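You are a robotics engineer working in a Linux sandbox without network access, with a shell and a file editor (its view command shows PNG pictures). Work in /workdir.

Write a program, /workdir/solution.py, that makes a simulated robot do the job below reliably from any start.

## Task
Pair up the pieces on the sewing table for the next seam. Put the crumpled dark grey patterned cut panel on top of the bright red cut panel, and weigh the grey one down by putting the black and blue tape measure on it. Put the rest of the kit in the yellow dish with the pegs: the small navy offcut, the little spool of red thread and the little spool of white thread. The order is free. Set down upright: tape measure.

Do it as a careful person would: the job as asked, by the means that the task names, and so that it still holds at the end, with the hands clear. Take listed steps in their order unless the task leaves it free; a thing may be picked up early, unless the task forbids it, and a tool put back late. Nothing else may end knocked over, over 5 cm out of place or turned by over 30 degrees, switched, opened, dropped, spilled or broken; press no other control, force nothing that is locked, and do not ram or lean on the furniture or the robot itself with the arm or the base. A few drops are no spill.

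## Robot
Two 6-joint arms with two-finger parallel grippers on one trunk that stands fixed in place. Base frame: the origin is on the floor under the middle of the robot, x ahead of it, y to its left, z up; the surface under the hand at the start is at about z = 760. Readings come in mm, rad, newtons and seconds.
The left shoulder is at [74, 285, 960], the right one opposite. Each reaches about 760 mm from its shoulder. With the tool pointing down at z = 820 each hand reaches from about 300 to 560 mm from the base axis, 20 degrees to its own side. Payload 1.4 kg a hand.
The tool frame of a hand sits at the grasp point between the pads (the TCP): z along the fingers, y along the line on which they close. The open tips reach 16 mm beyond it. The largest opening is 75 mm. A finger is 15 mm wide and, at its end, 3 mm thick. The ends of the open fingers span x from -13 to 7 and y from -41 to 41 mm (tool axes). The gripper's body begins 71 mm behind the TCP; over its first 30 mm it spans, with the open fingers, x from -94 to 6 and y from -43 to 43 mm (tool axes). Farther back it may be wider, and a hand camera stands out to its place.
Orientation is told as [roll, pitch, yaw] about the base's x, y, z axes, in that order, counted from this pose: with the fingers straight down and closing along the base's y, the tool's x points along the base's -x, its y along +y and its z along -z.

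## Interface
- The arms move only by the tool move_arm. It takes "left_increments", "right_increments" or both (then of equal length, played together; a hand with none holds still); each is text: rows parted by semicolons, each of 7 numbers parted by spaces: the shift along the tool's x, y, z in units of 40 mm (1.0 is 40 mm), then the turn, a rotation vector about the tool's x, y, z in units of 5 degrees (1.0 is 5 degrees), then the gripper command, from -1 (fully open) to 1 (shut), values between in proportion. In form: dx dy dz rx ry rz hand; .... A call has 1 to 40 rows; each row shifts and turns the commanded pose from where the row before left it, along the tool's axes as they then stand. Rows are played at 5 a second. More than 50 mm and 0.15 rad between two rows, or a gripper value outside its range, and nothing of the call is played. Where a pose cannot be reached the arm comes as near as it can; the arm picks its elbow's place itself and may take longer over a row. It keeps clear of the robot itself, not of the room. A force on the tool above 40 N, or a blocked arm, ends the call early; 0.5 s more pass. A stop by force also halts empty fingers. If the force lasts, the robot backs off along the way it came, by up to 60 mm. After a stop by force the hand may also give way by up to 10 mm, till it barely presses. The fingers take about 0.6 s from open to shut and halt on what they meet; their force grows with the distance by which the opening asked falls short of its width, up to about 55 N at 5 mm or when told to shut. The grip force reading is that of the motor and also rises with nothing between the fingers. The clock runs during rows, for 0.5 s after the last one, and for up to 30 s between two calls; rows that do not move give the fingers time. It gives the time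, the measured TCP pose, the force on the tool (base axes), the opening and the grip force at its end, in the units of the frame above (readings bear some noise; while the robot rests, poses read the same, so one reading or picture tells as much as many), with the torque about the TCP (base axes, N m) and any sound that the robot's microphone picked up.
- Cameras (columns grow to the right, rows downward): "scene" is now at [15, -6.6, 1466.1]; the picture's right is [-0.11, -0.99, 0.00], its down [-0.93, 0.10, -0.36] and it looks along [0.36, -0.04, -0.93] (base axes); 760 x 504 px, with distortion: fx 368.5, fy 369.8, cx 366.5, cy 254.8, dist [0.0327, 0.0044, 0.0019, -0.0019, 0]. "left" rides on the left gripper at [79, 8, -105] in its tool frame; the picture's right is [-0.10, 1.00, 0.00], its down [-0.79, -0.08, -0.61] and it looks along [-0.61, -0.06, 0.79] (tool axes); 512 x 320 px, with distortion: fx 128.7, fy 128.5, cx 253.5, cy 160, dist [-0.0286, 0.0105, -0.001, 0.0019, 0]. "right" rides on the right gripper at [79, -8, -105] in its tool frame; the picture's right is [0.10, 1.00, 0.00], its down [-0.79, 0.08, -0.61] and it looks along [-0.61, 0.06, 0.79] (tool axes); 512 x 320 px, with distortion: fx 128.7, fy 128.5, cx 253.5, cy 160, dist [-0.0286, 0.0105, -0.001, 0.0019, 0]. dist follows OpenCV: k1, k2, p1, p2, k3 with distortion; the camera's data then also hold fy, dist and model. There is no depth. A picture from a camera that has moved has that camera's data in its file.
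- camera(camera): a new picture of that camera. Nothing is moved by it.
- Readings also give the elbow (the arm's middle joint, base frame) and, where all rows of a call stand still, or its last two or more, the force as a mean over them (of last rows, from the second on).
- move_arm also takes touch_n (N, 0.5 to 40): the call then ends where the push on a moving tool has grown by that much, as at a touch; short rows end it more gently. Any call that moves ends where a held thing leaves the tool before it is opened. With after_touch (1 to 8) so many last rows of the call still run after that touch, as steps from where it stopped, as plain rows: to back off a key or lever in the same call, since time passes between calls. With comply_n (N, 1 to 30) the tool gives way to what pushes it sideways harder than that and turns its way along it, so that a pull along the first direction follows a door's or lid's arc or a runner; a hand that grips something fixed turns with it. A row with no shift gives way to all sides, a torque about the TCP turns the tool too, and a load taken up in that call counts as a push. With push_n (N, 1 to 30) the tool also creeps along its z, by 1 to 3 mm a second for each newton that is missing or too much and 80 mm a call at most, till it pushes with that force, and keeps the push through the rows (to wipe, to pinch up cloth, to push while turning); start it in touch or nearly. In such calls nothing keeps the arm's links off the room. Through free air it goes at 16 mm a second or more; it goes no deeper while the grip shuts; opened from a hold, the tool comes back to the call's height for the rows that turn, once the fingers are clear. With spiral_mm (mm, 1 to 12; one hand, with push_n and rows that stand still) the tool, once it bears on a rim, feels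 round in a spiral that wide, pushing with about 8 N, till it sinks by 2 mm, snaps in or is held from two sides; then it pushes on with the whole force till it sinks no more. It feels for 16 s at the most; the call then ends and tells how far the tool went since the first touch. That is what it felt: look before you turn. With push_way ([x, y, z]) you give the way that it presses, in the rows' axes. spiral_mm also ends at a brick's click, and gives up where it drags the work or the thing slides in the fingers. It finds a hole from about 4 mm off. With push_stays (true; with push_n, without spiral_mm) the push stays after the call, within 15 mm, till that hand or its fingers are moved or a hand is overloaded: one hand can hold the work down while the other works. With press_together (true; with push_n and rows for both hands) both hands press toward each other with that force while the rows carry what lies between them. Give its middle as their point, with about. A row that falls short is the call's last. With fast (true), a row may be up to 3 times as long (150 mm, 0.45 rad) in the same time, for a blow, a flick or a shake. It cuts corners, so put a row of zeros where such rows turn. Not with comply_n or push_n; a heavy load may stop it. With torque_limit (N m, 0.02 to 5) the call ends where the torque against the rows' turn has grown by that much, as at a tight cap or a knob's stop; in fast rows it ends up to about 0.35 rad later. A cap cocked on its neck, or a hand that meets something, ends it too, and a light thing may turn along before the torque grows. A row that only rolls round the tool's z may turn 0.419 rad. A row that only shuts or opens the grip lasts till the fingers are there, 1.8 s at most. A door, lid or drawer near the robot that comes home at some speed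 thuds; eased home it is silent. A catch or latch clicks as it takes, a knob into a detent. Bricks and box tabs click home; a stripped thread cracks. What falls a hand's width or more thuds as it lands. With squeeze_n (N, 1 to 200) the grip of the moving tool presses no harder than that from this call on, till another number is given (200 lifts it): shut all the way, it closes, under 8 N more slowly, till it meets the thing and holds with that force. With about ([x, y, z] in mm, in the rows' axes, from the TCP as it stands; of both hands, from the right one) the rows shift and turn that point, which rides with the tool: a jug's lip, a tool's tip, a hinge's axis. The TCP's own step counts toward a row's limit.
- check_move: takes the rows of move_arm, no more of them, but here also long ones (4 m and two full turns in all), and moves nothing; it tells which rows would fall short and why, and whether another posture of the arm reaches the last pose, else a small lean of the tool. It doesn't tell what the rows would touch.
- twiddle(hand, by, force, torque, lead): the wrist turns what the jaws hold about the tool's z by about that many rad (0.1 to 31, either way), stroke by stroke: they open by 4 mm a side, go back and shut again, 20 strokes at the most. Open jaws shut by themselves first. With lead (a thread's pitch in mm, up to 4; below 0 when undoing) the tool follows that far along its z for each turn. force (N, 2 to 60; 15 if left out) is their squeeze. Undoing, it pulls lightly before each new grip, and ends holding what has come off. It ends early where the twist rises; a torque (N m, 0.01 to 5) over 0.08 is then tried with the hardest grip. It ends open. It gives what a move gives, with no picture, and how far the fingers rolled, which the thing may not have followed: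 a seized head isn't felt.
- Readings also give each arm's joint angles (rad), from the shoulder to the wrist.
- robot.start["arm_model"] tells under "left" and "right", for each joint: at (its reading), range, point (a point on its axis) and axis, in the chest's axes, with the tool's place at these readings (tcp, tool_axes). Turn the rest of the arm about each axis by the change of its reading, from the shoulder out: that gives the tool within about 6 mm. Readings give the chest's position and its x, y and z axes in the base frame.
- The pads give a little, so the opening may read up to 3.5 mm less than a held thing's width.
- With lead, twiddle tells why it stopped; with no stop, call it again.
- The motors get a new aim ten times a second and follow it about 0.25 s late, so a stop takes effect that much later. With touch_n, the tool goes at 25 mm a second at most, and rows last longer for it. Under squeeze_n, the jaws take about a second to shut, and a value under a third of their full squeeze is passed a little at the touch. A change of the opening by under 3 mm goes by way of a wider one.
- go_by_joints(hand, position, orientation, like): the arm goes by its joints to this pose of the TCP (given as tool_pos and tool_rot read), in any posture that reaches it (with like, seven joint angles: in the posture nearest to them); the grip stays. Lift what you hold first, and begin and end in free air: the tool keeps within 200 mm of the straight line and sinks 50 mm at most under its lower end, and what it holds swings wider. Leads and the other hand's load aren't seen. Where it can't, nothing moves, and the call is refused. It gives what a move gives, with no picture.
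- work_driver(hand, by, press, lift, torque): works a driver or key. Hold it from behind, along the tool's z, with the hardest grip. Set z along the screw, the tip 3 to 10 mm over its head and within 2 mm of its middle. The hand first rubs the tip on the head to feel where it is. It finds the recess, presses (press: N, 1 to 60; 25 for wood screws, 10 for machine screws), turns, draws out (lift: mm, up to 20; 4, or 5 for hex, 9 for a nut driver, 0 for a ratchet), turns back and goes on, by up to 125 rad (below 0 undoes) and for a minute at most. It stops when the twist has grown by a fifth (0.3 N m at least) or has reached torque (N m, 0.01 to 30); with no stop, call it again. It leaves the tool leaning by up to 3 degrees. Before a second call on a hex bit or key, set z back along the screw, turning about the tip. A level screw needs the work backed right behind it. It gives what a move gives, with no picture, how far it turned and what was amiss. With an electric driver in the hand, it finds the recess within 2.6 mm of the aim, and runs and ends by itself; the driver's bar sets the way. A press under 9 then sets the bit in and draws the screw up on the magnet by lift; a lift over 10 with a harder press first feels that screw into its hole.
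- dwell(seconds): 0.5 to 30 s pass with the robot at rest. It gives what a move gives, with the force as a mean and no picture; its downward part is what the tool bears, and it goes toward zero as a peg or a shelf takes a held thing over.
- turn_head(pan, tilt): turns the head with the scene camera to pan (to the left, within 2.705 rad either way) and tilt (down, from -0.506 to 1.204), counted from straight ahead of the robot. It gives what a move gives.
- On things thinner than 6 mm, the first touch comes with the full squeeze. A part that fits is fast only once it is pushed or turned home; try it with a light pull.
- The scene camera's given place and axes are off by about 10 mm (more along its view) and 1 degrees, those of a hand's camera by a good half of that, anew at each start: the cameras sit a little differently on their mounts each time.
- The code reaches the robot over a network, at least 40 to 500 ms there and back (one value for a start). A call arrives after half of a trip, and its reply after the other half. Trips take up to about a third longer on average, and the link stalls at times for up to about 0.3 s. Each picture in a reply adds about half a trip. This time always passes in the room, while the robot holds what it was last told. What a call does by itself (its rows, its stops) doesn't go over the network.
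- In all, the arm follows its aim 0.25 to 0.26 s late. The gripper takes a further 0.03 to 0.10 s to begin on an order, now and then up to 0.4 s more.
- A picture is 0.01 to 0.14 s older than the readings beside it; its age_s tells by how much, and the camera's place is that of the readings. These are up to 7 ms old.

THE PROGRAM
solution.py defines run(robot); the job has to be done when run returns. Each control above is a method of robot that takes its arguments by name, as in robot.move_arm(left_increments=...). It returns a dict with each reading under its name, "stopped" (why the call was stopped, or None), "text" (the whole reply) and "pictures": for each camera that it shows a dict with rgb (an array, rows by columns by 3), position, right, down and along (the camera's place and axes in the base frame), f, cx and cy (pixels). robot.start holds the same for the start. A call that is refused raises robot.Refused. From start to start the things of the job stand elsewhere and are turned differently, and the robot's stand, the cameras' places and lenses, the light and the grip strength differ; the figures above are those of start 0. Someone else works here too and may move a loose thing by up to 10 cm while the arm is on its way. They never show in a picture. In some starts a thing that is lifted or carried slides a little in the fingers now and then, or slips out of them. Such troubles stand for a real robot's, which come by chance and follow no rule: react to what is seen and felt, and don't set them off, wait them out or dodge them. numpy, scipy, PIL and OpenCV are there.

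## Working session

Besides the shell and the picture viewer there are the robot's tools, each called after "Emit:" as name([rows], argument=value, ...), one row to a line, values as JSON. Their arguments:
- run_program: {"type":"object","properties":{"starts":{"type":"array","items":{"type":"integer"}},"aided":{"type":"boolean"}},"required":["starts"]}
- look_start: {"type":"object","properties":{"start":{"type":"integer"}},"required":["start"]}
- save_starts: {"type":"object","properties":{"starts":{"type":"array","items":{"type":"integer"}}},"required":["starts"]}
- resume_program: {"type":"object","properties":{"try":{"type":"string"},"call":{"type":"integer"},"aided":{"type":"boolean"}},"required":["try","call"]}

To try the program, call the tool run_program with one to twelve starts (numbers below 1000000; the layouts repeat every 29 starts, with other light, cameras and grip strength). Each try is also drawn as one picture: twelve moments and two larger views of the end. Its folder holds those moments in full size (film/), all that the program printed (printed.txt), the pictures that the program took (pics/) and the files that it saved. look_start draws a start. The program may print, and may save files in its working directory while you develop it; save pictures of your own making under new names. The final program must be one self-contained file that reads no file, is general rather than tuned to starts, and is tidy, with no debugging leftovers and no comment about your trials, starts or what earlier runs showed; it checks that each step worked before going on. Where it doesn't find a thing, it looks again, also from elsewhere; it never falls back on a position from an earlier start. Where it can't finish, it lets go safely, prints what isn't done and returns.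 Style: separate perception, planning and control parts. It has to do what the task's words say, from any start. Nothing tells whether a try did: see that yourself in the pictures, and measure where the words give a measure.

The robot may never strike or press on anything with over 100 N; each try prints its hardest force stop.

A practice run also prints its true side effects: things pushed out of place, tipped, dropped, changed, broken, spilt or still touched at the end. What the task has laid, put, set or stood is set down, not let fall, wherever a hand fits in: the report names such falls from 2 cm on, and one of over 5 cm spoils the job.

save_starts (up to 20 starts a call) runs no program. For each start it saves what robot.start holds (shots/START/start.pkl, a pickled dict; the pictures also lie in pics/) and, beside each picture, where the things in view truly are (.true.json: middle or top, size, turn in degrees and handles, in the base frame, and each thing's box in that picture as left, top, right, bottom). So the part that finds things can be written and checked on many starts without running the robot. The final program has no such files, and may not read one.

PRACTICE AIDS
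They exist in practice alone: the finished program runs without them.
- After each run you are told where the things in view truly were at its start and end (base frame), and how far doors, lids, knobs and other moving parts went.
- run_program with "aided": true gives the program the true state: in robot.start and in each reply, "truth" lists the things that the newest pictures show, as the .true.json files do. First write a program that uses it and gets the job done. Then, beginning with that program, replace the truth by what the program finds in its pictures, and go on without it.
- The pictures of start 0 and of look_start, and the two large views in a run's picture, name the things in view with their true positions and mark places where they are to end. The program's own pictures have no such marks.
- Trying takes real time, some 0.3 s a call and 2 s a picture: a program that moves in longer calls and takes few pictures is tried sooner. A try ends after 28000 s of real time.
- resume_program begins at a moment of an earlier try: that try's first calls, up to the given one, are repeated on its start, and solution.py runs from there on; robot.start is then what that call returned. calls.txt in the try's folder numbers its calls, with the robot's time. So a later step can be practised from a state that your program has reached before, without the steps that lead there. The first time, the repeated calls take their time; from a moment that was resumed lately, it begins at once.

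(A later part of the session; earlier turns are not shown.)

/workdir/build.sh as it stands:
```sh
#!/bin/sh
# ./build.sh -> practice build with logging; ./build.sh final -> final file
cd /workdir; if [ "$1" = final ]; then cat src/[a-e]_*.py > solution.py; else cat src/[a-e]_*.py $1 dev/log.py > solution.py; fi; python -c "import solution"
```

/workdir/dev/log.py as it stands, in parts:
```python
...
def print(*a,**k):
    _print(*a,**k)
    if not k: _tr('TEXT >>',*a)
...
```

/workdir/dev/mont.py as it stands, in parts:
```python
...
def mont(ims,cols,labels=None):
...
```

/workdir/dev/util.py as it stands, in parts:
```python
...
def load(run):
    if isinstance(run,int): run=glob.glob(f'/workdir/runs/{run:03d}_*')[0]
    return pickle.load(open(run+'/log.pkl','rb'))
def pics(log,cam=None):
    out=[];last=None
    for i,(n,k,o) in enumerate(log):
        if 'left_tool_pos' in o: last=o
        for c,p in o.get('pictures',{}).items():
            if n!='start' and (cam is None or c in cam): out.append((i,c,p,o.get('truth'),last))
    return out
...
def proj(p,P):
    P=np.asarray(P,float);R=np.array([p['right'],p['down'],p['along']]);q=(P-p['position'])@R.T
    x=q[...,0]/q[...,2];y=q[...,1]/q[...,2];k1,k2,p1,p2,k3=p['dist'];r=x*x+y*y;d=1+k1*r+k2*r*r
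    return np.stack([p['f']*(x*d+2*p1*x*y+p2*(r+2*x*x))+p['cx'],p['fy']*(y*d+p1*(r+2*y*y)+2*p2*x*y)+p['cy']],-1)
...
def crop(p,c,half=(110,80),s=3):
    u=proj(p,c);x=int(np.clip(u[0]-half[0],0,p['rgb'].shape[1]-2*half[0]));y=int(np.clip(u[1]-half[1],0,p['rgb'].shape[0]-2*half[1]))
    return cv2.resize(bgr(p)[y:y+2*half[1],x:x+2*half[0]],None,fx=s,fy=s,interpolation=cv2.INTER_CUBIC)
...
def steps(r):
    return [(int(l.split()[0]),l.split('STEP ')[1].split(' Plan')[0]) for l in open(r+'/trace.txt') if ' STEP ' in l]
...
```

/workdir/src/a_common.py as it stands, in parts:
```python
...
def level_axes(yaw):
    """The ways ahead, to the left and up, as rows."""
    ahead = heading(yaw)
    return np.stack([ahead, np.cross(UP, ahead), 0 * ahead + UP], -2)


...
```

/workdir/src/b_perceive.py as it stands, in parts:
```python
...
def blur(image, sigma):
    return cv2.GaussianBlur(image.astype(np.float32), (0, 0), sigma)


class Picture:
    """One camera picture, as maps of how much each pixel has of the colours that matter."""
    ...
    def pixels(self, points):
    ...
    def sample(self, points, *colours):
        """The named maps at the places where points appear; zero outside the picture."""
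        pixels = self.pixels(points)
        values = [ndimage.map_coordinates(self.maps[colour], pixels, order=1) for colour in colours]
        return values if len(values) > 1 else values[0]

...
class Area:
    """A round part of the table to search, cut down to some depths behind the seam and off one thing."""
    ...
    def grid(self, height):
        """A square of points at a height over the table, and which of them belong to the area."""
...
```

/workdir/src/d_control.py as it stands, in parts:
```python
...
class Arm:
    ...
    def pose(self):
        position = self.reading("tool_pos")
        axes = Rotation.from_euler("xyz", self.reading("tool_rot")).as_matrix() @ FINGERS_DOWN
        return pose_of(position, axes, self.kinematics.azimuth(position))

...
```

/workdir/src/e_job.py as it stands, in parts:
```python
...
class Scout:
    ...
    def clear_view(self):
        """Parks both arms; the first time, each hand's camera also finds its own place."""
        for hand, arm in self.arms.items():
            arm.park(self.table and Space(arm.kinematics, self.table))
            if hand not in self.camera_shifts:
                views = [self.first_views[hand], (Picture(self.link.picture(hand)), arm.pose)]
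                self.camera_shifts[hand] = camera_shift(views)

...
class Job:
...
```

View /workdir/runs/012_start21/film.png

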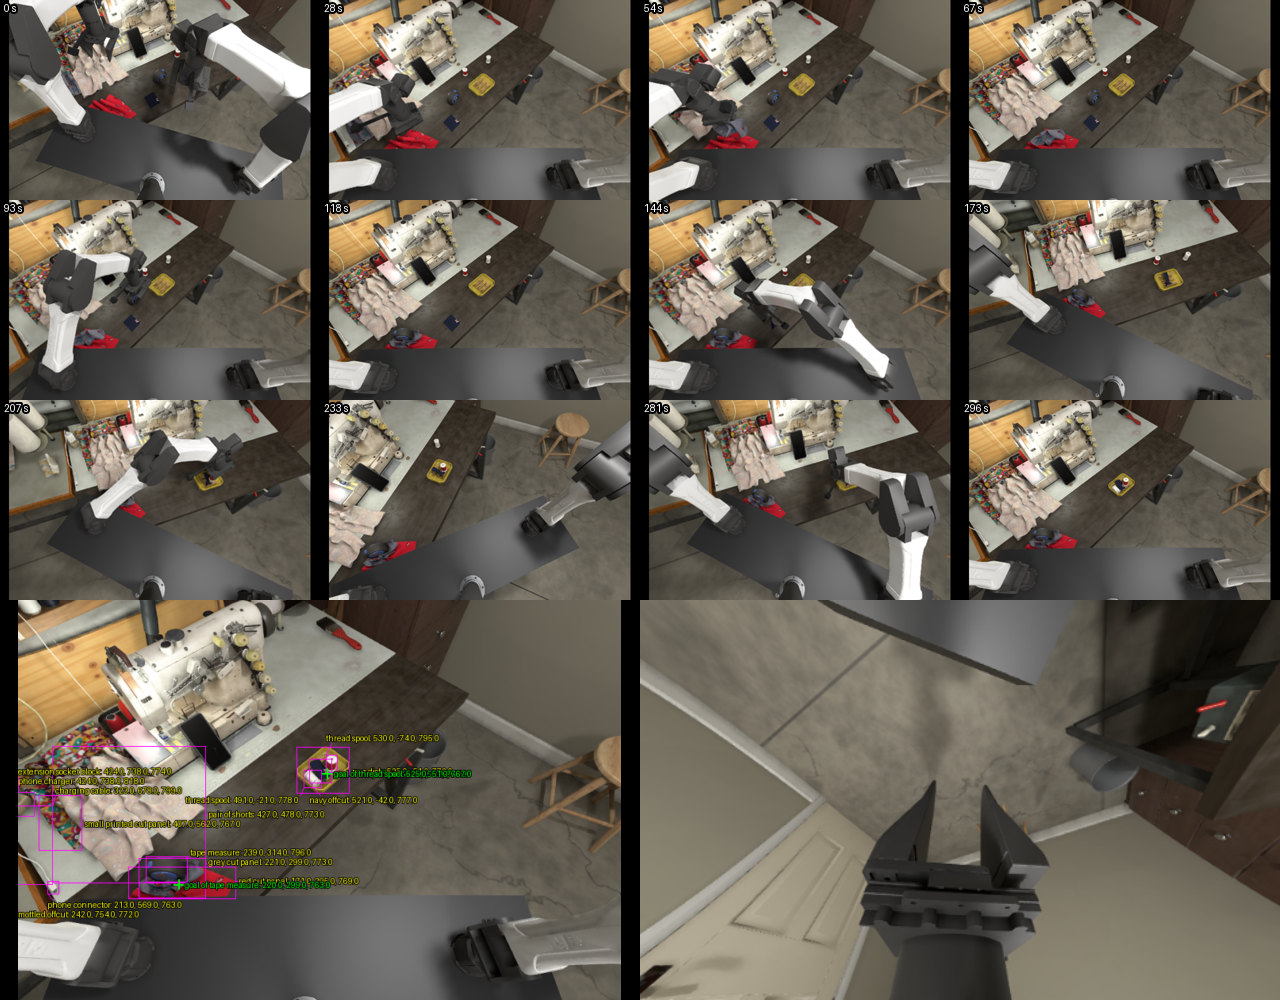

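```bash
cd /workdir && ls runs/012_start21 runs/012_start21/film; grep -l "touched" -r runs/*/*.txt runs/*/*.json 2>/dev/null; python -m dev.rep '012_start21' 'STEP|TEXT|SEAT'; python -m dev.rep '012_start25' . 54 76
```

```text
runs/012_start21:
calls.txt
film
film.png
log.pkl
pics
printed.txt
solution.py
trace.txt

runs/012_start21/film:
00_0s.png
01_28s.png
02_54s.png
03_67s.png
04_93s.png
05_118s.png
06_144s.png
07_173s.png
08_207s.png
09_233s.png
10_281s.png
11_296s.png
== runs/012_start21
6 STEP grey panel Plan l [252 516 776 30 15 0] [233 325 795 -90 15 0] c9
18 SEAT [0 0 0]
26 TRUE grey c [235, 286, 783] tilt 0 yaw None
26 STEP tape measure Plan l [443 110 792 -33 10 0] [244 307 796 75 10 0] c5
35 SEAT [-0 0 0]
38 SEAT [-4 -0 3 ]
40 SEAT [-4 -0 2]
42 SEAT [-4 0 2]
54 TRUE grey c [221, 299, 773] tilt 0 yaw None; red cu [171, 295, 769] tilt 0 yaw None; tape m [239, 314, 796] tilt 4 yaw 92.0
54 STEP navy offcut Plan r [303 102 776 45 10 0] [524 -52 799 46 20 0] c4
64 SEAT [0 0 0]
75 TRUE navy o [520, -45, 784] tilt 0 yaw None
82 STEP red spool Plan l [605 50 788 -25 35 0] [524 -71 802 -45 35 0] c3
89 SEAT [ 6 -0 -6]
107 TRUE redS [526, -77, 795] tilt 0 yaw 165.0
114 STEP white spool Plan r [ 701 -101 788 27 50 0] [507 -31 802 1 50 0] c21
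121 SEAT [ 7 0 -8]
138 TRUE navy o [521, -42, 777] tilt 0 yaw None; redS [530, -74, 795] tilt 0 yaw 166.0; whiteS [491, -21, 778] tilt 90 yaw -52.0
138 TEXT >> real 1233
== runs/012_start25
54 SIGHT tape measure [ 356 -126 795] y66 q0.39
55 r [ 352 -135 840 66 25 0 ] [ 1 -0 3] [3 0 1] 75.0
56 r [ 356 -126 795 66 25 0 ] [ 2 -0 4] [-1 -1 2] 75.0
57 r [ 354 -126 791 66 25 0 ] [ 2 -1 4] [ 1 -1 2] 75.0
57 SEAT [ 0 0 -0]
58 r [ 354 -126 791 66 25 0 ] [ 1 -0 4 ] [ 0 -1 2] 31.8
59 r [ 351 -136 845 66 25 0 ] [-11 -3 -10] [-0 1 -5] 31.8
61 r [329 42 839 62 25 0 ] [-6 -7 -5] [-5 -6 -2] 31.8
62 SEAT [-2 -0 3 ]
63 r [317 196 831 60 25 0 ] [-2 -8 -7] [ -6 -11 -3] 31.8
64 SEAT [-6 0 1]
65 r [313 204 824 60 25 0 ] [-2 -9 -8] [ -4 -10 -2] 31.8
66 r [315 213 824 60 25 0 ] [-1 -8 -8] [-3 -9 -2] 31.8
67 r [315 213 818 60 25 0 ] [-0 -7 -2] [ 0 0 -0] 31.8
68 r [315 213 812 60 25 0 ] [-0 -7 -2] [ 0 0 -0] 31.8
69 r [315 213 806 60 25 0 ] [ 0 -5 -2] [6 8 2 ] 31.8
70 r [315 213 800 60 25 0 ] [ 0 -3 2] [3 6 2] 31.8
71 r [315 213 794 60 25 0 ] [ 1 -2 8 ] [4 7 4] 31.8
72 r [315 213 788 60 25 0 ] [ 2 -1 13] [-0 -3 4] 31.8
73 r [315 213 788 60 25 0 ] [ 3 -2 14] [0 0 0] 59.8
74 r [306 198 868 60 25 0 ] [ -0 -2 -11] [-2 -4 -2] 59.8
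75 r [ 101 -536 975 -80 0 0 ] [ 1 2 -0] [ 1 -1 0] 59.8
76 TRUE grey c [308, 245, 773] tilt 0 yaw None; red cu [331, 236, 766] tilt 0 yaw None; tape m [322, 213, 796] tilt 3 yaw 61.0
76 SURVEY [-4 -2 0 ] red panel [331 206 777 ] y92 q1.00 182x177; dish [ 329 -264 772] y90 q0.73; navy offcut [284 -43 763 ] y180 q1.00 68x54; tape measure [313 212 792] y60 q0.52; red spool [ 432 -239 781] y0 q0.97; white spool [ 405 -422 781] y0 q1.14; grey panel [281 263 773 ] y117 q1.00 135x120
76 STEP grey panel Plan l [277 269 776 -63 40 0] [ 373 269 795 -105 25 0] c38
```

```bash
cd /workdir
printf 'def run(robot):\n    robot.dwell(seconds=1)\n' > solution.py
```

```text
(no output)
```

Emit:
run_program(starts=[21], aided=true)

```text
start 21: the program ran to its end; ended at 2 s after 1 calls; force stops 0; side effects: none; picture: runs/013_start21/film.png
truly, at the start (base frame, mm): grey cut panel middle [283.0, 540.0, 769.0], its own corners [[193.0, 521.0, 760.0], [262.0, 446.0, 760.0], [367.0, 557.0, 760.0], [318.0, 622.0, 761.0]], 59% lying open; red cut panel middle [179.0, 291.0, 770.0], its own corners [[81.0, 268.0, 760.0], [216.0, 155.0, 760.0], [278.0, 320.0, 761.0], [179.0, 409.0, 760.0]], 55% lying open; tape measure middle [435.0, 100.0, 793.0], turned -33.0 degrees; navy offcut middle [307.0, 104.0, 762.0], its own corners [[259.0, 98.0, 760.0], [305.0, 61.0, 762.0], [354.0, 109.0, 760.0], [308.0, 145.0, 767.0]], 100% lying open; peg dish middle [525.0, -51.0, 772.0], turned -45.0 degrees; thread spool middle [613.0, 43.0, 781.0], turned -171.0 degrees; thread spool middle [711.0, -97.0, 781.0], turned -148.0 degrees; pair of shorts middle [427.0, 478.0, 773.0], its own corners (two of the hem, then the upper outer ends) [[222.0, 434.0, 762.0],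 [410.0, 262.0, 763.0], [592.0, 553.0, 792.0], [486.0, 662.0, 778.0]], the middle of its top edge [538.0, 604.0, 768.0], 67% lying open; needle bar middle [594.0, 379.0, 883.0], slid to 0.0 (shut 0.0, open 18.0); presser foot middle [600.0, 386.0, 853.0], slid to -0.0 (shut 0.0, open 8.0); phone middle [586.0, 270.0, 818.0], turned 135.0 degrees; clothes peg middle [507.0, -70.0, 769.0], turned -45.0 degrees; small printed cut panel middle [408.0, 561.0, 768.0], its own corners [[321.0, 550.0, 791.0], [386.0, 466.0, 760.0], [488.0, 580.0, 761.0], [402.0, 667.0, 773.0]], 60% lying open; presser foot lever middle [631.0, 447.0, 904.0], turned to -0.0 degrees (shut 0.0, open 70.0); clothes peg middle [525.0, -51.0, 769.0], turned -45.0 degrees; clothes peg middle [544.0, -33.0, 769.0], turned -45.0 degrees
truly, at the end (base frame, mm): grey cut panel middle [283.0, 540.0, 769.0], its own corners [[193.0, 521.0, 760.0], [262.0, 446.0, 760.0], [367.0, 557.0, 760.0], [318.0, 622.0, 761.0]], 59% lying open; red cut panel middle [179.0, 291.0, 770.0], its own corners [[81.0, 268.0, 760.0], [216.0, 155.0, 760.0], [278.0, 320.0, 761.0], [179.0, 409.0, 760.0]], 55% lying open; tape measure middle [435.0, 100.0, 793.0], turned -33.0 degrees; navy offcut middle [307.0, 104.0, 762.0], its own corners [[259.0, 98.0, 760.0], [305.0, 61.0, 762.0], [354.0, 109.0, 760.0], [308.0, 145.0, 767.0]], 100% lying open; peg dish middle [525.0, -51.0, 772.0], turned -45.0 degrees; thread spool middle [613.0, 43.0, 781.0], turned -171.0 degrees; thread spool middle [711.0, -97.0, 781.0], turned -148.0 degrees; pair of shorts middle [427.0, 478.0, 773.0], its own corners (two of the hem, then the upper outer ends) [[222.0, 434.0, 762.0], [410.0, 262.0, 763.0], [592.0, 553.0, 792.0], [486.0, 662.0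, 778.0]], the middle of its top edge [538.0, 604.0, 768.0], 67% lying open; needle bar middle [594.0, 379.0, 883.0], slid to 0.0 (shut 0.0, open 18.0); presser foot middle [600.0, 386.0, 853.0], slid to -0.0 (shut 0.0, open 8.0); phone middle [586.0, 270.0, 818.0], turned 135.0 degrees; clothes peg middle [507.0, -70.0, 769.0], turned -45.0 degrees; small printed cut panel middle [408.0, 561.0, 768.0], its own corners [[321.0, 550.0, 791.0], [386.0, 466.0, 760.0], [488.0, 580.0, 761.0], [402.0, 667.0, 773.0]], 60% lying open; presser foot lever middle [631.0, 447.0, 904.0], turned to -0.0 degrees (shut 0.0, open 70.0); clothes peg middle [525.0, -51.0, 769.0], turned -45.0 degrees; clothes peg middle [544.0, -33.0, 769.0], turned -45.0 degrees
truly, parts that move: needle bar slides from 0 (shut) to 18 (open) mm: 0 at the start, 0 to 0 on the way, 0 at the end; presser foot slides from 0 (shut) to 8 (open) mm: -0 at the start, -0 to -0 on the way, -0 at the end; presser foot lever turns from 0 (shut) to 70 (open) degrees: -0 at the start, -0 to -0 on the way, -0 at the end
```

```bash
cd /workdir && cat > dev/e_park.py <<'E'

def run(robot):
    j=Job(robot); j.scout.clear_view()
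E
./build.sh dev/e_park.py; tail -5 runs/012_start21/trace.txt | cut -c1-200; python - <<'E'
from dev.util import *
L=load('runs/012_start21')
print(L[-2][2]['text'][:1500])
print([x for x in L[-1][2]['truth'] if 'cut panel' in x['name']][:2])
E
```

```text
134   r [510.1 -18.4 791.5 -16.4  50.    0. ] [ 2.5  4.  10. ] [-0.4 -0.7  1.5] 42.1
135   r [474.3  -7.9 871.5 -16.4  50.    0. ] [ -0.9  -1.9 -11.2] [ 2.6  3.2 -2.8] 42.1
136   r [ 101.5 -536.3  975.   -80.     0.     0. ] [ 2.5  3.6 -2.1] [-1.3  5.4 -1.6] 42.1
138 SURVEY [-9.1 -7.6  0. ] red panel [204.5 280.3 777. ] y87 q1.00 237x124; dish [522.9 -48.2 772.5] y135 q0.74; tape measure [238.9 317.7 792.5] y93 q0.58; red spool [529.3 -69.1 795.5] y0 q1.12; wh
138 TEXT >> real 1233
clock: 295.4
left_tool_pos: [101.4, 536.1, 976.8]
left_tool_rot: [0.003, 0.002, 1.393]
left_wrist_force: [1.1, -0.8, -1.3]
left_wrist_torque: [0.04, 0.03, 0.02]
left_gripper_width: 41.8
left_gripper_force: 0.0
left_joint angles: [-1.395, 0.045, 0.0, 1.792, 1.306, 1.574, -0.002]
left_elbow: [66.1, 330.9, 1223.9]
right_tool_pos: [103.5, -533.0, 972.9]
right_tool_rot: [0.0, 0.0, -1.393]
right_wrist_force: [-0.1, 1.7, -1.3]
right_wrist_torque: [-0.01, -0.02, 0.0]
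right_gripper_width: 42.1
right_gripper_force: 0.1
right_joint angles: [-1.388, 0.033, 0.0, 1.82, 1.288, 1.571, 0.005]
right_elbow: [65.0, -327.9, 1224.1]
chest position: [-0.2, 0.1, 959.9]
chest axes: [[1.0, 0.0, 0.0], [0.0, 1.0, 0.0], [0.0, 0.0, 1.0]]
head pan, tilt: [0.0, 1.052]
[{'name': 'grey cut panel', 'centre': [221.0, 299.0, 773.0], 'corners': [[233.0, 370.0, 760.0], [185.0, 340.0, 810.0], [238.0, 234.0, 766.0], [268.0, 253.0, 762.0]], 'top_z': 810.0, 'own_corners': [[233.0, 370.0, 760.0], [180.0, 312.0, 773.0], [268.0, 253.0, 762.0], [256.0, 280.0, 795.0]], 'lies_open': 0.29}, {'name': 'red cut panel', 'centre': [171.0, 295.0, 769.0], 'corners': [[272.0, 332.0, 760.0], [162.0, 417.0, 766.0], [73.0, 269.0, 769.0], [219.0, 163.0, 761.0]], 'top_z': 800.0, 'own_corners': [[81.0, 268.0, 760.0], [219.0, 163.0, 761.0], [272.0, 332.0, 760.0], [179.0, 409.0, 760.0]], 'lies_open': 0.54}]
```

Emit:
run_program(starts=[21], aided=true)

```text
start 21: the program ran to its end; ended at 11 s after 4 calls; force stops 0; side effects: none; picture: runs/014_start21/film.png
truly, at the start (base frame, mm): grey cut panel middle [283.0, 540.0, 769.0], its own corners [[193.0, 521.0, 760.0], [262.0, 446.0, 760.0], [367.0, 557.0, 760.0], [318.0, 622.0, 761.0]], 59% lying open; red cut panel middle [179.0, 291.0, 770.0], its own corners [[81.0, 268.0, 760.0], [216.0, 155.0, 760.0], [278.0, 320.0, 761.0], [179.0, 409.0, 760.0]], 55% lying open; tape measure middle [435.0, 100.0, 793.0], turned -33.0 degrees; navy offcut middle [307.0, 104.0, 762.0], its own corners [[259.0, 98.0, 760.0], [305.0, 61.0, 762.0], [354.0, 109.0, 760.0], [308.0, 145.0, 767.0]], 100% lying open; peg dish middle [525.0, -51.0, 772.0], turned -45.0 degrees; thread spool middle [613.0, 43.0, 781.0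], turned -171.0 degrees; thread spool middle [711.0, -97.0, 781.0], turned -148.0 degrees; pair of shorts middle [427.0, 478.0, 773.0], its own corners (two of the hem, then the upper outer ends) [[222.0, 434.0, 762.0], [410.0, 262.0, 763.0], [592.0, 553.0, 792.0], [486.0, 662.0, 778.0]], the middle of its top edge [538.0, 604.0, 768.0], 67% lying open; needle bar middle [594.0, 379.0, 883.0], slid to 0.0 (shut 0.0, open 18.0); presser foot middle [600.0, 386.0, 853.0], slid to -0.0 (shut 0.0, open 8.0); phone middle [586.0, 270.0, 818.0], turned 135.0 degrees; clothes peg middle [507.0, -70.0, 769.0], turned -45.0 degrees; small printed cut panel middle [408.0, 561.0, 768.0], its own corners [[321.0, 550.0, 791.0], [386.0, 466.0, 760.0], [488.0, 580.0, 761.0], [402.0, 667.0, 773.0]], 60% lying open; presser foot lever middle [631.0, 447.0, 904.0], turned to -0.0 degrees (shut 0.0, open 70.0); clothes peg middle [525.0, -51.0, 769.0], turned -45.0 degrees; clothes peg middle [544.0, -33.0, 769.0], turned -45.0 degrees
truly, at the end (base frame, mm): grey cut panel middle [283.0, 540.0, 769.0], its own corners [[193.0, 521.0, 760.0], [262.0, 446.0, 760.0], [367.0, 557.0, 760.0], [318.0, 622.0, 761.0]], 59% lying open; red cut panel middle [179.0, 291.0, 770.0], its own corners [[81.0, 268.0, 760.0], [216.0, 155.0, 760.0], [278.0, 320.0, 761.0], [179.0, 409.0, 760.0]], 55% lying open; tape measure middle [435.0, 100.0, 793.0], turned -33.0 degrees; navy offcut middle [307.0, 104.0, 762.0], its own corners [[259.0, 98.0, 760.0], [305.0, 61.0, 762.0], [354.0, 109.0, 760.0], [308.0, 145.0, 767.0]], 100% lying open; peg dish middle [525.0, -51.0, 772.0], turned -45.0 degrees; thread spool middle [613.0, 43.0, 781.0], turned -171.0 degrees; thread spool middle [711.0, -97.0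, 781.0], turned -148.0 degrees; phone connector middle [213.0, 569.0, 763.0], turned -45.0 degrees; large thread cone middle [237.0, 735.0, 1004.0], turned -45.0 degrees; charging cable middle [323.0, 678.0, 799.0]; mottled offcut middle [242.0, 754.0, 772.0], its own corners [[172.0, 731.0, 760.0], [220.0, 681.0, 766.0], [305.0, 766.0, 795.0], [238.0, 836.0, 762.0]], 54% lying open; large thread cone middle [338.0, 792.0, 1012.0], turned -45.0 degrees; small printed cut panel middle [408.0, 561.0, 768.0], its own corners [[321.0, 550.0, 791.0], [386.0, 466.0, 760.0], [488.0, 580.0, 761.0], [402.0, 667.0, 773.0]], 60% lying open; pair of shorts middle [427.0, 478.0, 773.0], its own corners (two of the hem, then the upper outer ends) [[222.0, 434.0, 762.0], [410.0, 262.0, 763.0], [592.0, 553.0, 792.0], [486.0, 662.0, 778.0]], the middle of its top edge [538.0, 604.0, 768.0], 67% lying open; phone charger middle [424.0, 738.0, 818.0], turned -17.0 degrees; extension socket block middle [424.0, 738.0, 774.0], turned -17.0 degrees
truly, parts that move: needle bar slides from 0 (shut) to 18 (open) mm: 0 at the start, 0 to 0 on the way, 0 at the end; presser foot slides from 0 (shut) to 8 (open) mm: -0 at the start, -0 to -0 on the way, -0 at the end; presser foot lever turns from 0 (shut) to 70 (open) degrees: -0 at the start, -0 to -0 on the way, -0 at the end
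real 15
```

```bash
cd /workdir && rm -f view/a.png; python - <<'E'
from dev.util import *
L=load('runs/012_start21')
for i,(n,k,o) in enumerate(L[:56]):
    x=[x for x in o.get('truth',[]) if x['name']=='red cut panel']
    if x and i in(0,26,44,46,48,50,54): print(i,x[0]['corners'],x[0]['top_z'])
P=pics(L,['left','right'])
print([(i,c[0]) for i,c,*_ in P])
sel=[p for p in P if p[0] in(8,28,42,56,58,84)]
cv2.imwrite('view/a.png',mont([bgr(p[2]) for p in sel],3,[p[0] for p in sel]))
E
```

```text
0 [[278.0, 320.0, 761.0], [161.0, 418.0, 764.0], [78.0, 266.0, 771.0], [216.0, 155.0, 760.0]] 794.0
26 [[279.0, 324.0, 760.0], [161.0, 417.0, 764.0], [76.0, 267.0, 771.0], [221.0, 155.0, 760.0]] 796.0
44 [[271.0, 333.0, 760.0], [162.0, 417.0, 767.0], [74.0, 269.0, 770.0], [222.0, 163.0, 760.0]] 799.0
46 [[271.0, 333.0, 760.0], [162.0, 417.0, 767.0], [74.0, 269.0, 770.0], [220.0, 163.0, 760.0]] 800.0
48 [[271.0, 333.0, 760.0], [162.0, 417.0, 766.0], [74.0, 269.0, 769.0], [220.0, 163.0, 760.0]] 800.0
50 [[272.0, 333.0, 760.0], [162.0, 417.0, 766.0], [74.0, 269.0, 769.0], [220.0, 163.0, 760.0]] 800.0
54 [[272.0, 332.0, 760.0], [162.0, 417.0, 766.0], [73.0, 269.0, 769.0], [219.0, 163.0, 761.0]] 800.0
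[(2, 'l'), (4, 'r'), (8, 'l'), (10, 'l'), (12, 'l'), (28, 'l'), (30, 'l'), (32, 'l'), (38, 'l'), (40, 'l'), (42, 'l'), (56, 'r'), (58, 'r'), (68, 'r'), (81, 'r'), (84, 'l'), (86, 'l'), (93, 'l'), (113, 'r'), (116, 'r'), (118, 'r'), (125, 'r')]
```

View /workdir/view/a.png

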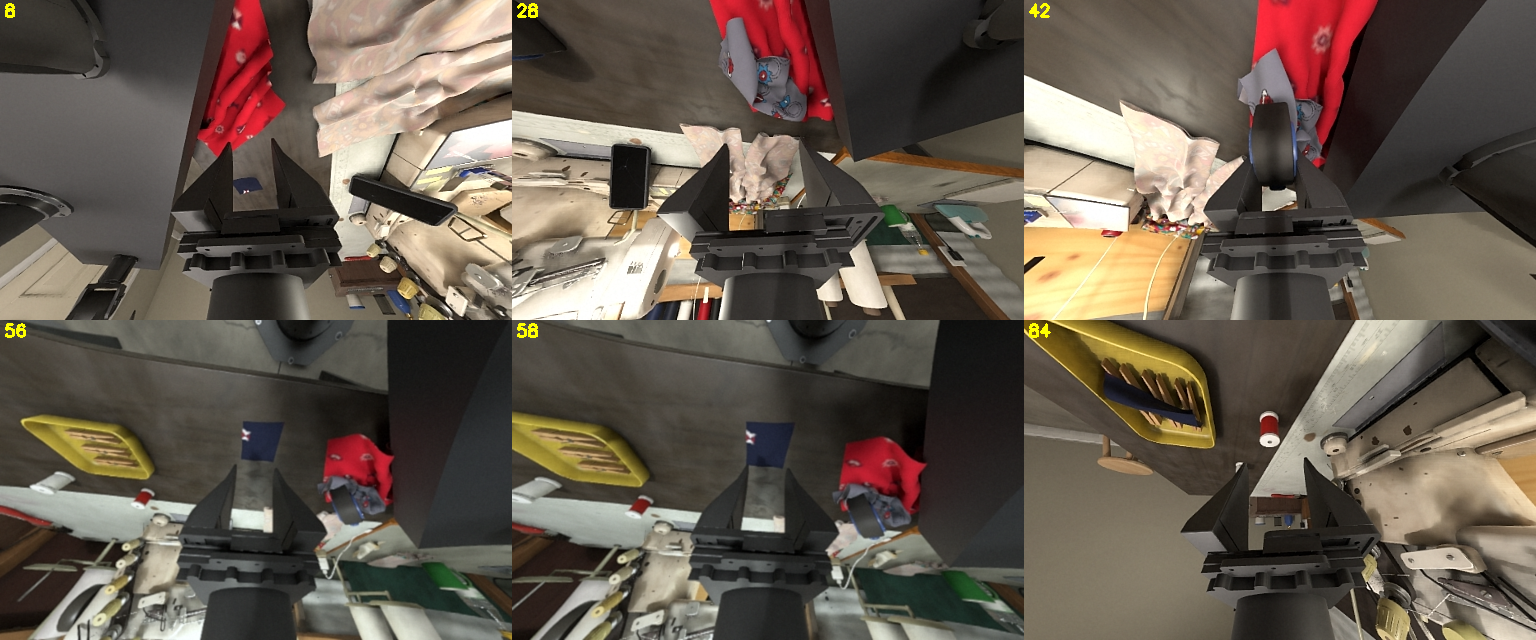

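```bash
cd /workdir && rm -f view/a.png; python - <<'E'
from dev.util import *
L=load('runs/012_start21')
ims=[]
for i,c,p,t,o in pics(L,['left','right']):
    if i not in(32,40,42): continue
    im=bgr(p)
    for z,col in((895,(0,255,0)),(850,(255,255,0)),(800,(0,255,255))):
        P=np.array([[160,y,z] for y in range(150,401,10)],float);P=P[((P-p['position'])@p['along'])>30]
        for u in proj(p,P): cv2.circle(im,tuple(np.int32(np.clip(u,-999,999))),1,col,-1)
    ims.append(im)
L=load('runs/012_start25')
for i,c,p,t,o in pics(L):
    if i in(10,12,50,64,112): ims.append(bgr(p))
    if i==76: ims.append(crop(p,[310,220,770],(85,53),3))
ims=[cv2.resize(i,(512,320)) for i in ims]
cv2.imwrite('view/a.png',mont(ims,3,list(range(len(ims)))))
for r in sorted(glob.glob('runs/0[01][9012]_*')):
    try: st=steps(r);L=load(r)
    except Exception: continue
    i=[s[0] for s in st if s[1]!='grey panel'][0]
    print(r[5:],[(x['name'][:4],x['top_z'],x['lies_open']) for x in L[i][2].get('truth',[]) if x['name'] in('grey cut panel','red cut panel')])
E
```

```text
Traceback (most recent call last):
  File "<stdin>", line 20, in <module>
IndexError: list index out of range
```

View /workdir/view/a.png

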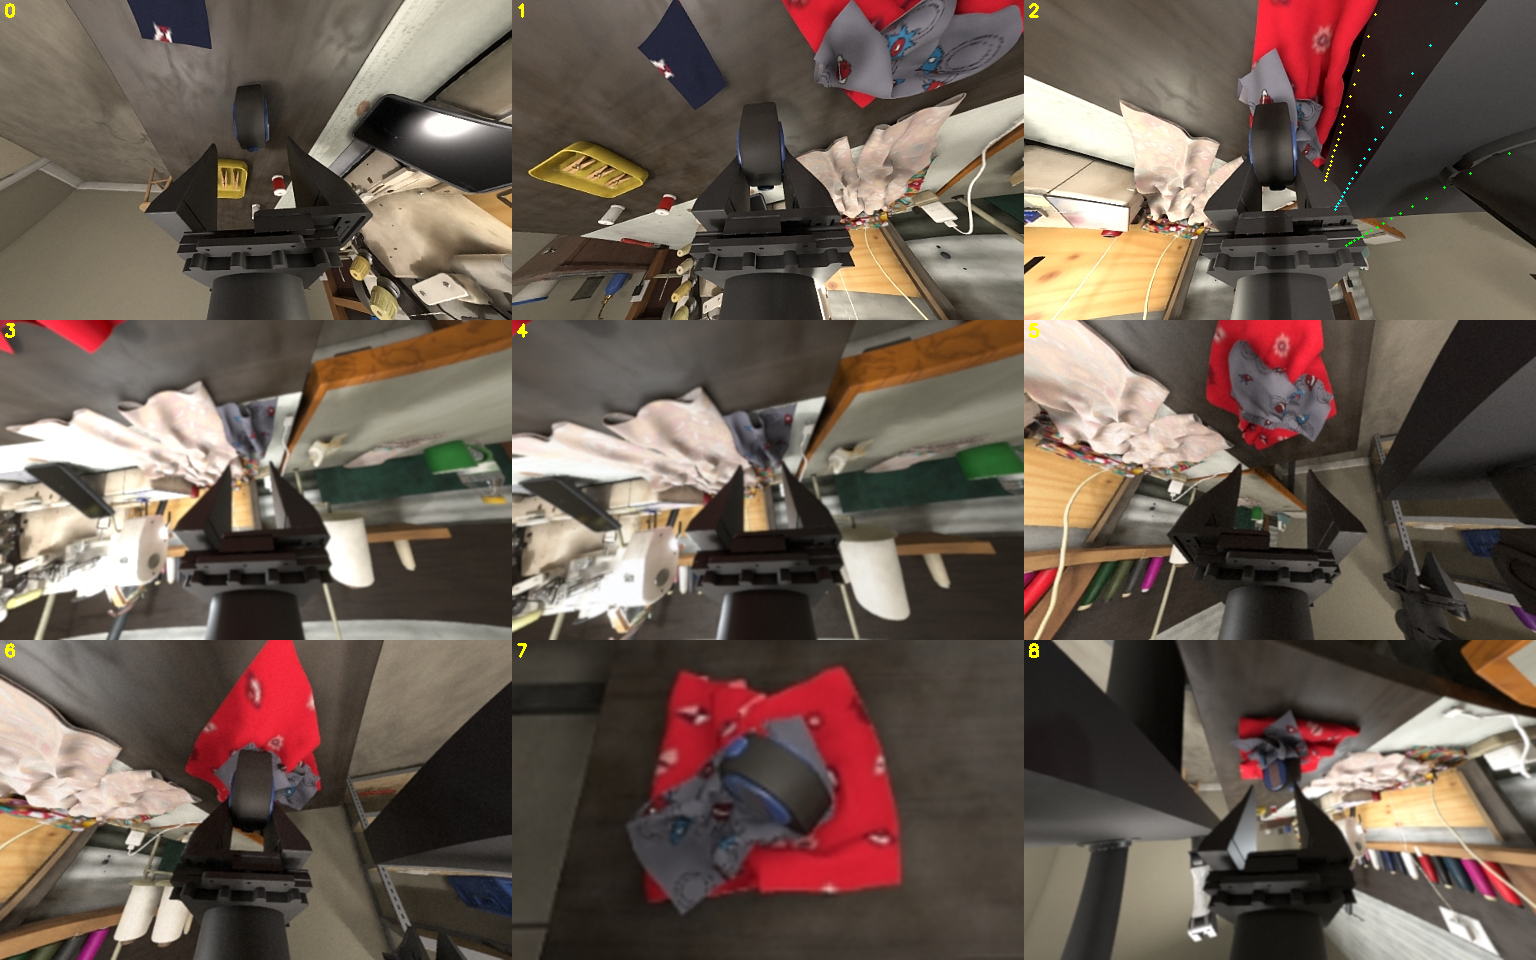

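```bash
cd /workdir && rm -f view/a.png; python - <<'E'
from dev.t2 import *
for r in sorted(glob.glob('runs/0[01][9012]_*')):
    try: st=steps(r);L=load(r);i=[s[0] for s in st if s[1]!='grey panel'][0]
    except Exception: continue
    print(r[5:],[(x['name'][:4],x['top_z'],x['lies_open']) for x in L[i][2].get('truth',[]) if x['name'] in('grey cut panel','red cut panel')])
V=[]
for r in('012_start21','012_start25','012_start17'):
  for i,c,p,t,o in pics(load('runs/'+r)):
    if i<115: V.append(S.Picture(p) if c=='scene' else pic(r,c,p,o))
X,Z=np.meshgrid(np.arange(120,200,2.),np.arange(780,920,2.),indexing='ij');sc=0
pts=np.stack([X[...,None]+0*np.arange(16),np.linspace(-380,380,16)+0*X[...,None],Z[...,None]+0*np.arange(16)],-1)
for P in V:
    g=np.hypot(*np.gradient(S.blur(P.maps['light'],2)));P.maps['g']=np.minimum(g,.03)
    sc=sc+P.sample(pts,'g').mean(-1)*(1 if P.close else .15)
m=cv2.resize(cv2.applyColorMap(np.uint8(255*(sc-sc.min())/np.ptp(sc)).T[::-1],cv2.COLORMAP_JET),(183,320),interpolation=0)
from scipy import ndimage as N
for i,j in zip(*np.where(N.maximum_filter(sc,9)==sc)): print(X[i,j],Z[i,j],round(sc[i,j],3),end=' | ')
ims=[]
for i,c,p,t,o in pics(load('runs/012_start25')):
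    if i in(12,22,50,76,80,112):
        P=S.Picture(p) if c=='scene' else pic('012_start25',c,p,o);x=tru(t,'grey cut panel')[0]
        pts,_=S.Area(np.array(x['centre']),150).grid(8);u=P.pixels(pts).astype(np.float32)
        a=cv2.remap(bgr(p),u[1],u[0],1);b=np.uint8(255*np.dstack([P.sample(pts,'grey')]*3))
        ims.append(cv2.resize(np.vstack([a[::-1,::-1],b[::-1,::-1]]),None,fx=2,fy=2))
cv2.imwrite('view/a.png',np.hstack(ims))
E
```

```text
009_start7 [('grey', 787.0, 0.59), ('red ', 794.0, 0.55)]
010_start17 [('grey', 811.0, 0.35), ('red ', 793.0, 0.6)]
010_start21 [('grey', 812.0, 0.32), ('red ', 797.0, 0.57)]
010_start7 [('grey', 805.0, 0.49), ('red ', 791.0, 0.57)]
011_start10 [('grey', 813.0, 0.48), ('red ', 787.0, 0.59)]
011_start13 [('grey', 807.0, 0.5), ('red ', 789.0, 0.5)]
011_start22 [('grey', 805.0, 0.38), ('red ', 793.0, 0.59)]
011_start25 [('grey', 813.0, 0.45), ('red ', 796.0, 0.54)]
011_start5 [('grey', 826.0, 0.51), ('red ', 792.0, 0.57)]
011_start9 [('grey', 804.0, 0.49), ('red ', 784.0, 0.53)]
012_start17 [('grey', 811.0, 0.39), ('red ', 793.0, 0.58)]
012_start21 [('grey', 811.0, 0.32), ('red ', 796.0, 0.56)]
012_start25 [('grey', 809.0, 0.47), ('red ', 793.0, 0.53)]
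012_start9 [('grey', 805.0, 0.5), ('red ', 794.0, 0.52)]
120.0 888.0 0.262 | 174.0 796.0 0.515 | 174.0 870.0 0.44 | 176.0 914.0 0.316 | 190.0 804.0 0.491 | 196.0 880.0 0.425 | 198.0 858.0 0.436 | 
```

View /workdir/view/a.png

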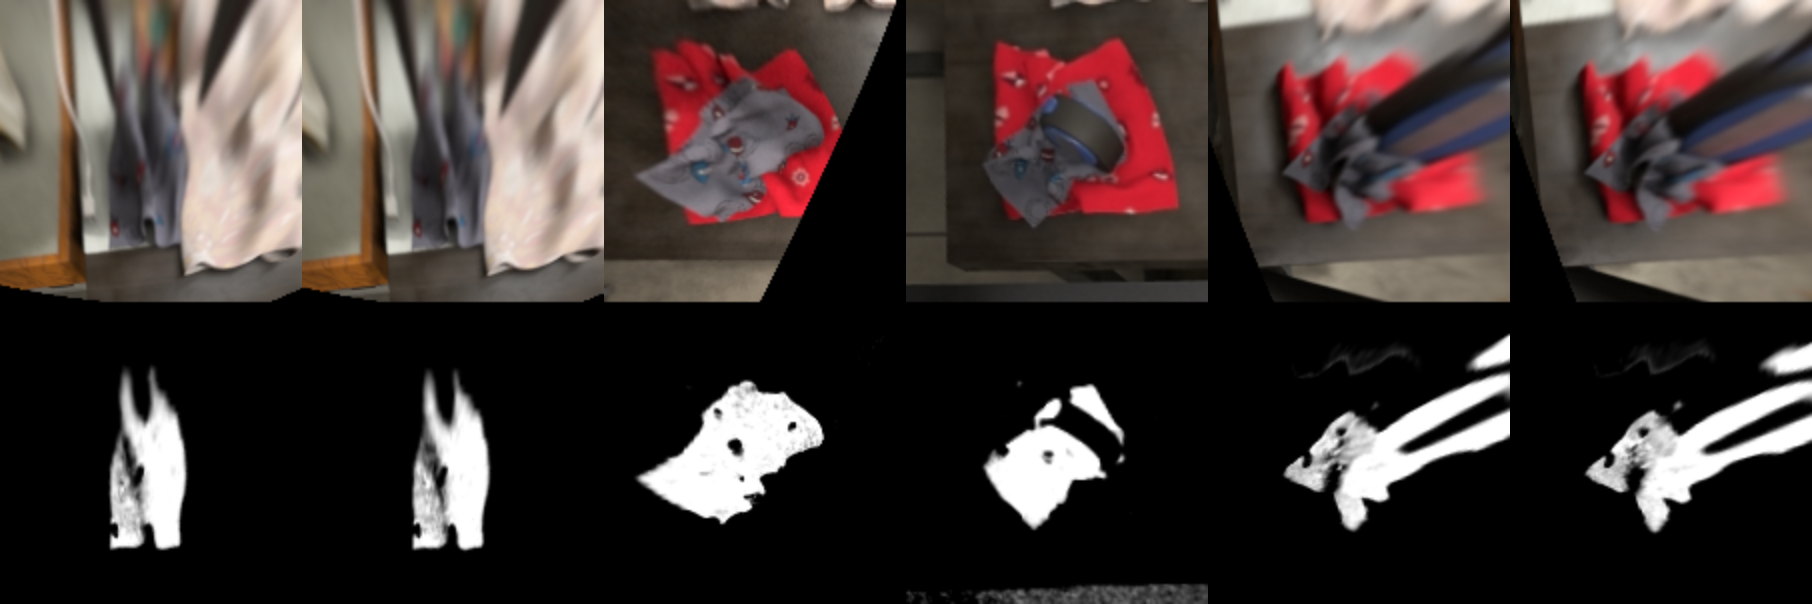

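```bash
cd /workdir && python -m dev.rep '012_start17' . 32 82 | cut -c1-150; python - <<'E'
from dev.t2 import *
for r in('012_start17','012_start9'):
  L=load('runs/'+r)
  for i,(n,k,o) in enumerate(L[:85]):
    x=tru(o.get('truth'),'tape measure')
    for h in('left','right'):
      if x and 25<o.get(h+'_gripper_width',0)<36: print(i,(S.level_axes(pose(o,h)[3])@(x[0]['centre']-pose(o,h)[:3])).round(),x[0]['tilt'],end='; ')
  print()
E
```

```text
== runs/012_start17
32 l [507 166 848 -79 10 10 ] [ 2 -0 7] [ 3 -0 2] 75.1
33 SIGHT tape measure [512 165 800] y282 q0.69
34 l [507 168 845 -77 10 10 ] [ 2 -0 5] [0 0 2 ] 75.1
35 l [512 165 800 -77 10 10 ] [1 0 6] [-0 0 1] 75.1
36 l [510 165 794 -77 10 10 ] [ 3 -0 6] [-0 0 1] 75.1
36 SEAT [-0 -0 -0]
37 l [510 165 794 -77 10 10 ] [2 1 4] [-0 -0 1] 32.0
38 l [506 168 850 -77 10 10 ] [ -8 3 -17] [-0 0 -5 ] 32.0
39 SEAT [ 9 -0 -17]
40 l [508 167 850 -77 10 10 ] [ -8 3 -14] [-2 0 -4] 32.0
41 l [512 165 848 -77 10 10 ] [-6 3 -8] [-9 3 -3] 32.0
42 l [518 162 848 -77 10 10 ] [-5 3 -6] [-8 2 -2] 32.0
43 l [518 162 842 -77 10 10 ] [-4 3 -3] [-0 1 -1] 32.0
44 l [518 162 836 -77 10 10 ] [-2 3 -2] [-3 1 1 ] 32.0
45 l [518 162 830 -77 10 10 ] [-3 2 -2] [ 1 0 -0] 32.0
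46 l [518 162 824 -77 10 10 ] [-2 2 -2] [ 3 -0 -1] 32.0
47 l [518 162 818 -77 10 10 ] [-4 1 -1] [ 1 0 -0] 32.0
48 l [518 162 812 -77 10 10 ] [-4 1 -0] [-3 1 -1 ] 32.0
49 l [518 162 806 -77 10 10 ] [-3 1 -0] [ 0 0 -0] 32.0
50 l [518 162 800 -77 10 10 ] [-3 2 -1 ] [ 0 0 -0] 32.0
51 l [518 162 794 -77 10 10 ] [-2 2 4] [-3 0 2] 32.0
52 l [518 162 788 -77 10 10 ] [0 0 9] [-1 1 3] 32.0
53 l [518 162 788 -77 10 10 ] [ 0 0 10] [ 1 -0 1] 59.8
54 l [510 167 868 -77 10 10 ] [-2 0 -8] [-0 -0 -2] 59.8
54 TEXT >> Looking again: the tape measure slid in the fingers
55 l [101 536 975 80 0 0 ] [ 1 -3 0] [ 0 -3 -1] 59.8
56 TRUE tape m [522, 161, 793] tilt 1 yaw -78.0
56 SURVEY [17 1 0 ] red panel [239 250 777 ] y90 q1.00 250x130; dish [540 -51 772] y135 q0.79; navy offcut [347 78 763 ] y45 q1.00 66x51; tape measure
56 STEP tape measure Plan l [523 167 792 -82 10 10] [269 258 796 -60 10 0] c10
57 l [270 266 890 30 15 0 ] [0 0 1] [3 0 0] 74.8
58 SIGHT grey panel [270 266 773 ] y82 q1.00 175x80
59 l [515 172 872 -81 10 10 ] [1 3 4] [-6 2 -1] 74.8
60 SIGHT tape measure [521 160 799 ] y280 q0.69
61 l [516 163 849 -80 10 10 ] [4 0 8 ] [-0 0 1] 74.8
62 SIGHT tape measure [520 160 799] y281 q0.69
63 l [515 164 844 -79 10 10 ] [2 0 7] [-3 1 2 ] 74.8
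64 l [520 160 799 -79 10 10 ] [3 0 7] [-1 1 2] 74.8
65 l [517 160 793 -79 10 10 ] [4 1 7] [ 1 -0 2 ] 74.8
65 SEAT [ 0 -0 -1]
66 l [517 160 793 -79 10 10 ] [4 1 7] [ 4 -1 3] 32.0
67 l [515 164 849 -79 10 10 ] [ -6 2 -19] [-0 -0 -6] 32.0
68 SEAT [ 8 0 -15]
69 l [381 215 841 -68 10 4] [-3 -0 -7] [ 5 -2 -2] 32.0
70 SEAT [-6 -0 9]
71 l [273 261 825 -60 10 0 ] [-0 -1 -2] [ 3 -1 -3] 32.0
72 SEAT [-5 0 3]
73 l [273 261 823 -60 10 0 ] [-1 -0 -1] [ 3 -0 -3] 32.0
74 l [273 261 817 -60 10 0 ] [0 0 1] [-0 -0 -0] 32.0
75 l [273 261 811 -60 10 0 ] [-0 0 0] [ 0 -0 -0] 32.0
76 l [273 261 805 -60 10 0 ] [ 0 -0 1] [ 0 -0 1] 32.0
77 l [273 261 799 -60 10 0 ] [ 0 -0 1] [-0 -1 -0] 32.0
78 l [273 261 793 -60 10 0 ] [ 1 -0 6 ] [-0 -0 8] 32.0
79 l [273 261 787 -60 10 0 ] [ 5 -4 11] [-3 -0 14] 32.0
80 l [273 261 787 -60 10 0 ] [ 7 -6 12] [ 0 0 -0] 59.8
81 l [269 267 867 -60 10 0 ] [-0 -2 -2] [ 0 -1 -2] 59.8
82 l [101 536 975 80 0 0 ] [ 1 -3 2] [ 0 -1 -1] 59.8
37 [ 2. -0. -4.] 7; 38 [ 3. -1. -5.] 4; 40 [ 3. -0. -5.] 5; 41 [ 2. -1. -4.] 5; 42 [ 2.  0. -4.] 6; 43 [ 2. -0. -4.] 5; 44 [ 2.  0. -4.] 6; 45 [ 1.  1. -4.] 6; 46 [ 1.  0. -4.] 6; 47 [ 1.  1. -4.] 6; 48 [ 1.  1. -4.] 6; 49 [ 2.  0. -4.] 6; 50 [ 2.  1. -4.] 6; 51 [ 2. -0. -4.] 6; 52 [ 1.  0. -3.] 6; 66 [ 1.  0. -6.] 7; 67 [ 1.  0. -8.] 4; 69 [ 3. -1. -6.] 2; 71 [ 3. -2. -5.] 4; 73 [ 4. -1. -5.] 4; 74 [ 3. -1. -5.] 3; 75 [ 4. -1. -4.] 3; 76 [ 3. -0. -5.] 3; 77 [ 4. -1. -5.] 3; 78 [ 4. -1. -4.] 3; 79 [ 4. -1. -4.] 2; 
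37 [ 4.  1. -5.] 0; 38 [ 6.  2. -6.] 3; 40 [ 2. -2. -6.] 2; 42 [ 2. -6. -6.] 2; 44 [ 1. -8. -5.] 2; 45 [ 1. -7. -6.] 2; 46 [ 1. -7. -5.] 2; 47 [ 1. -7. -6.] 2; 48 [ 1. -7. -5.] 2; 49 [ 1. -7. -5.] 2; 50 [ 1. -8. -5.] 2; 73 [ 49. 386.  -2.] 5; 74 [ 53. 385. -72.] 5; 75 [-470.  430. -177.] 5; 
```

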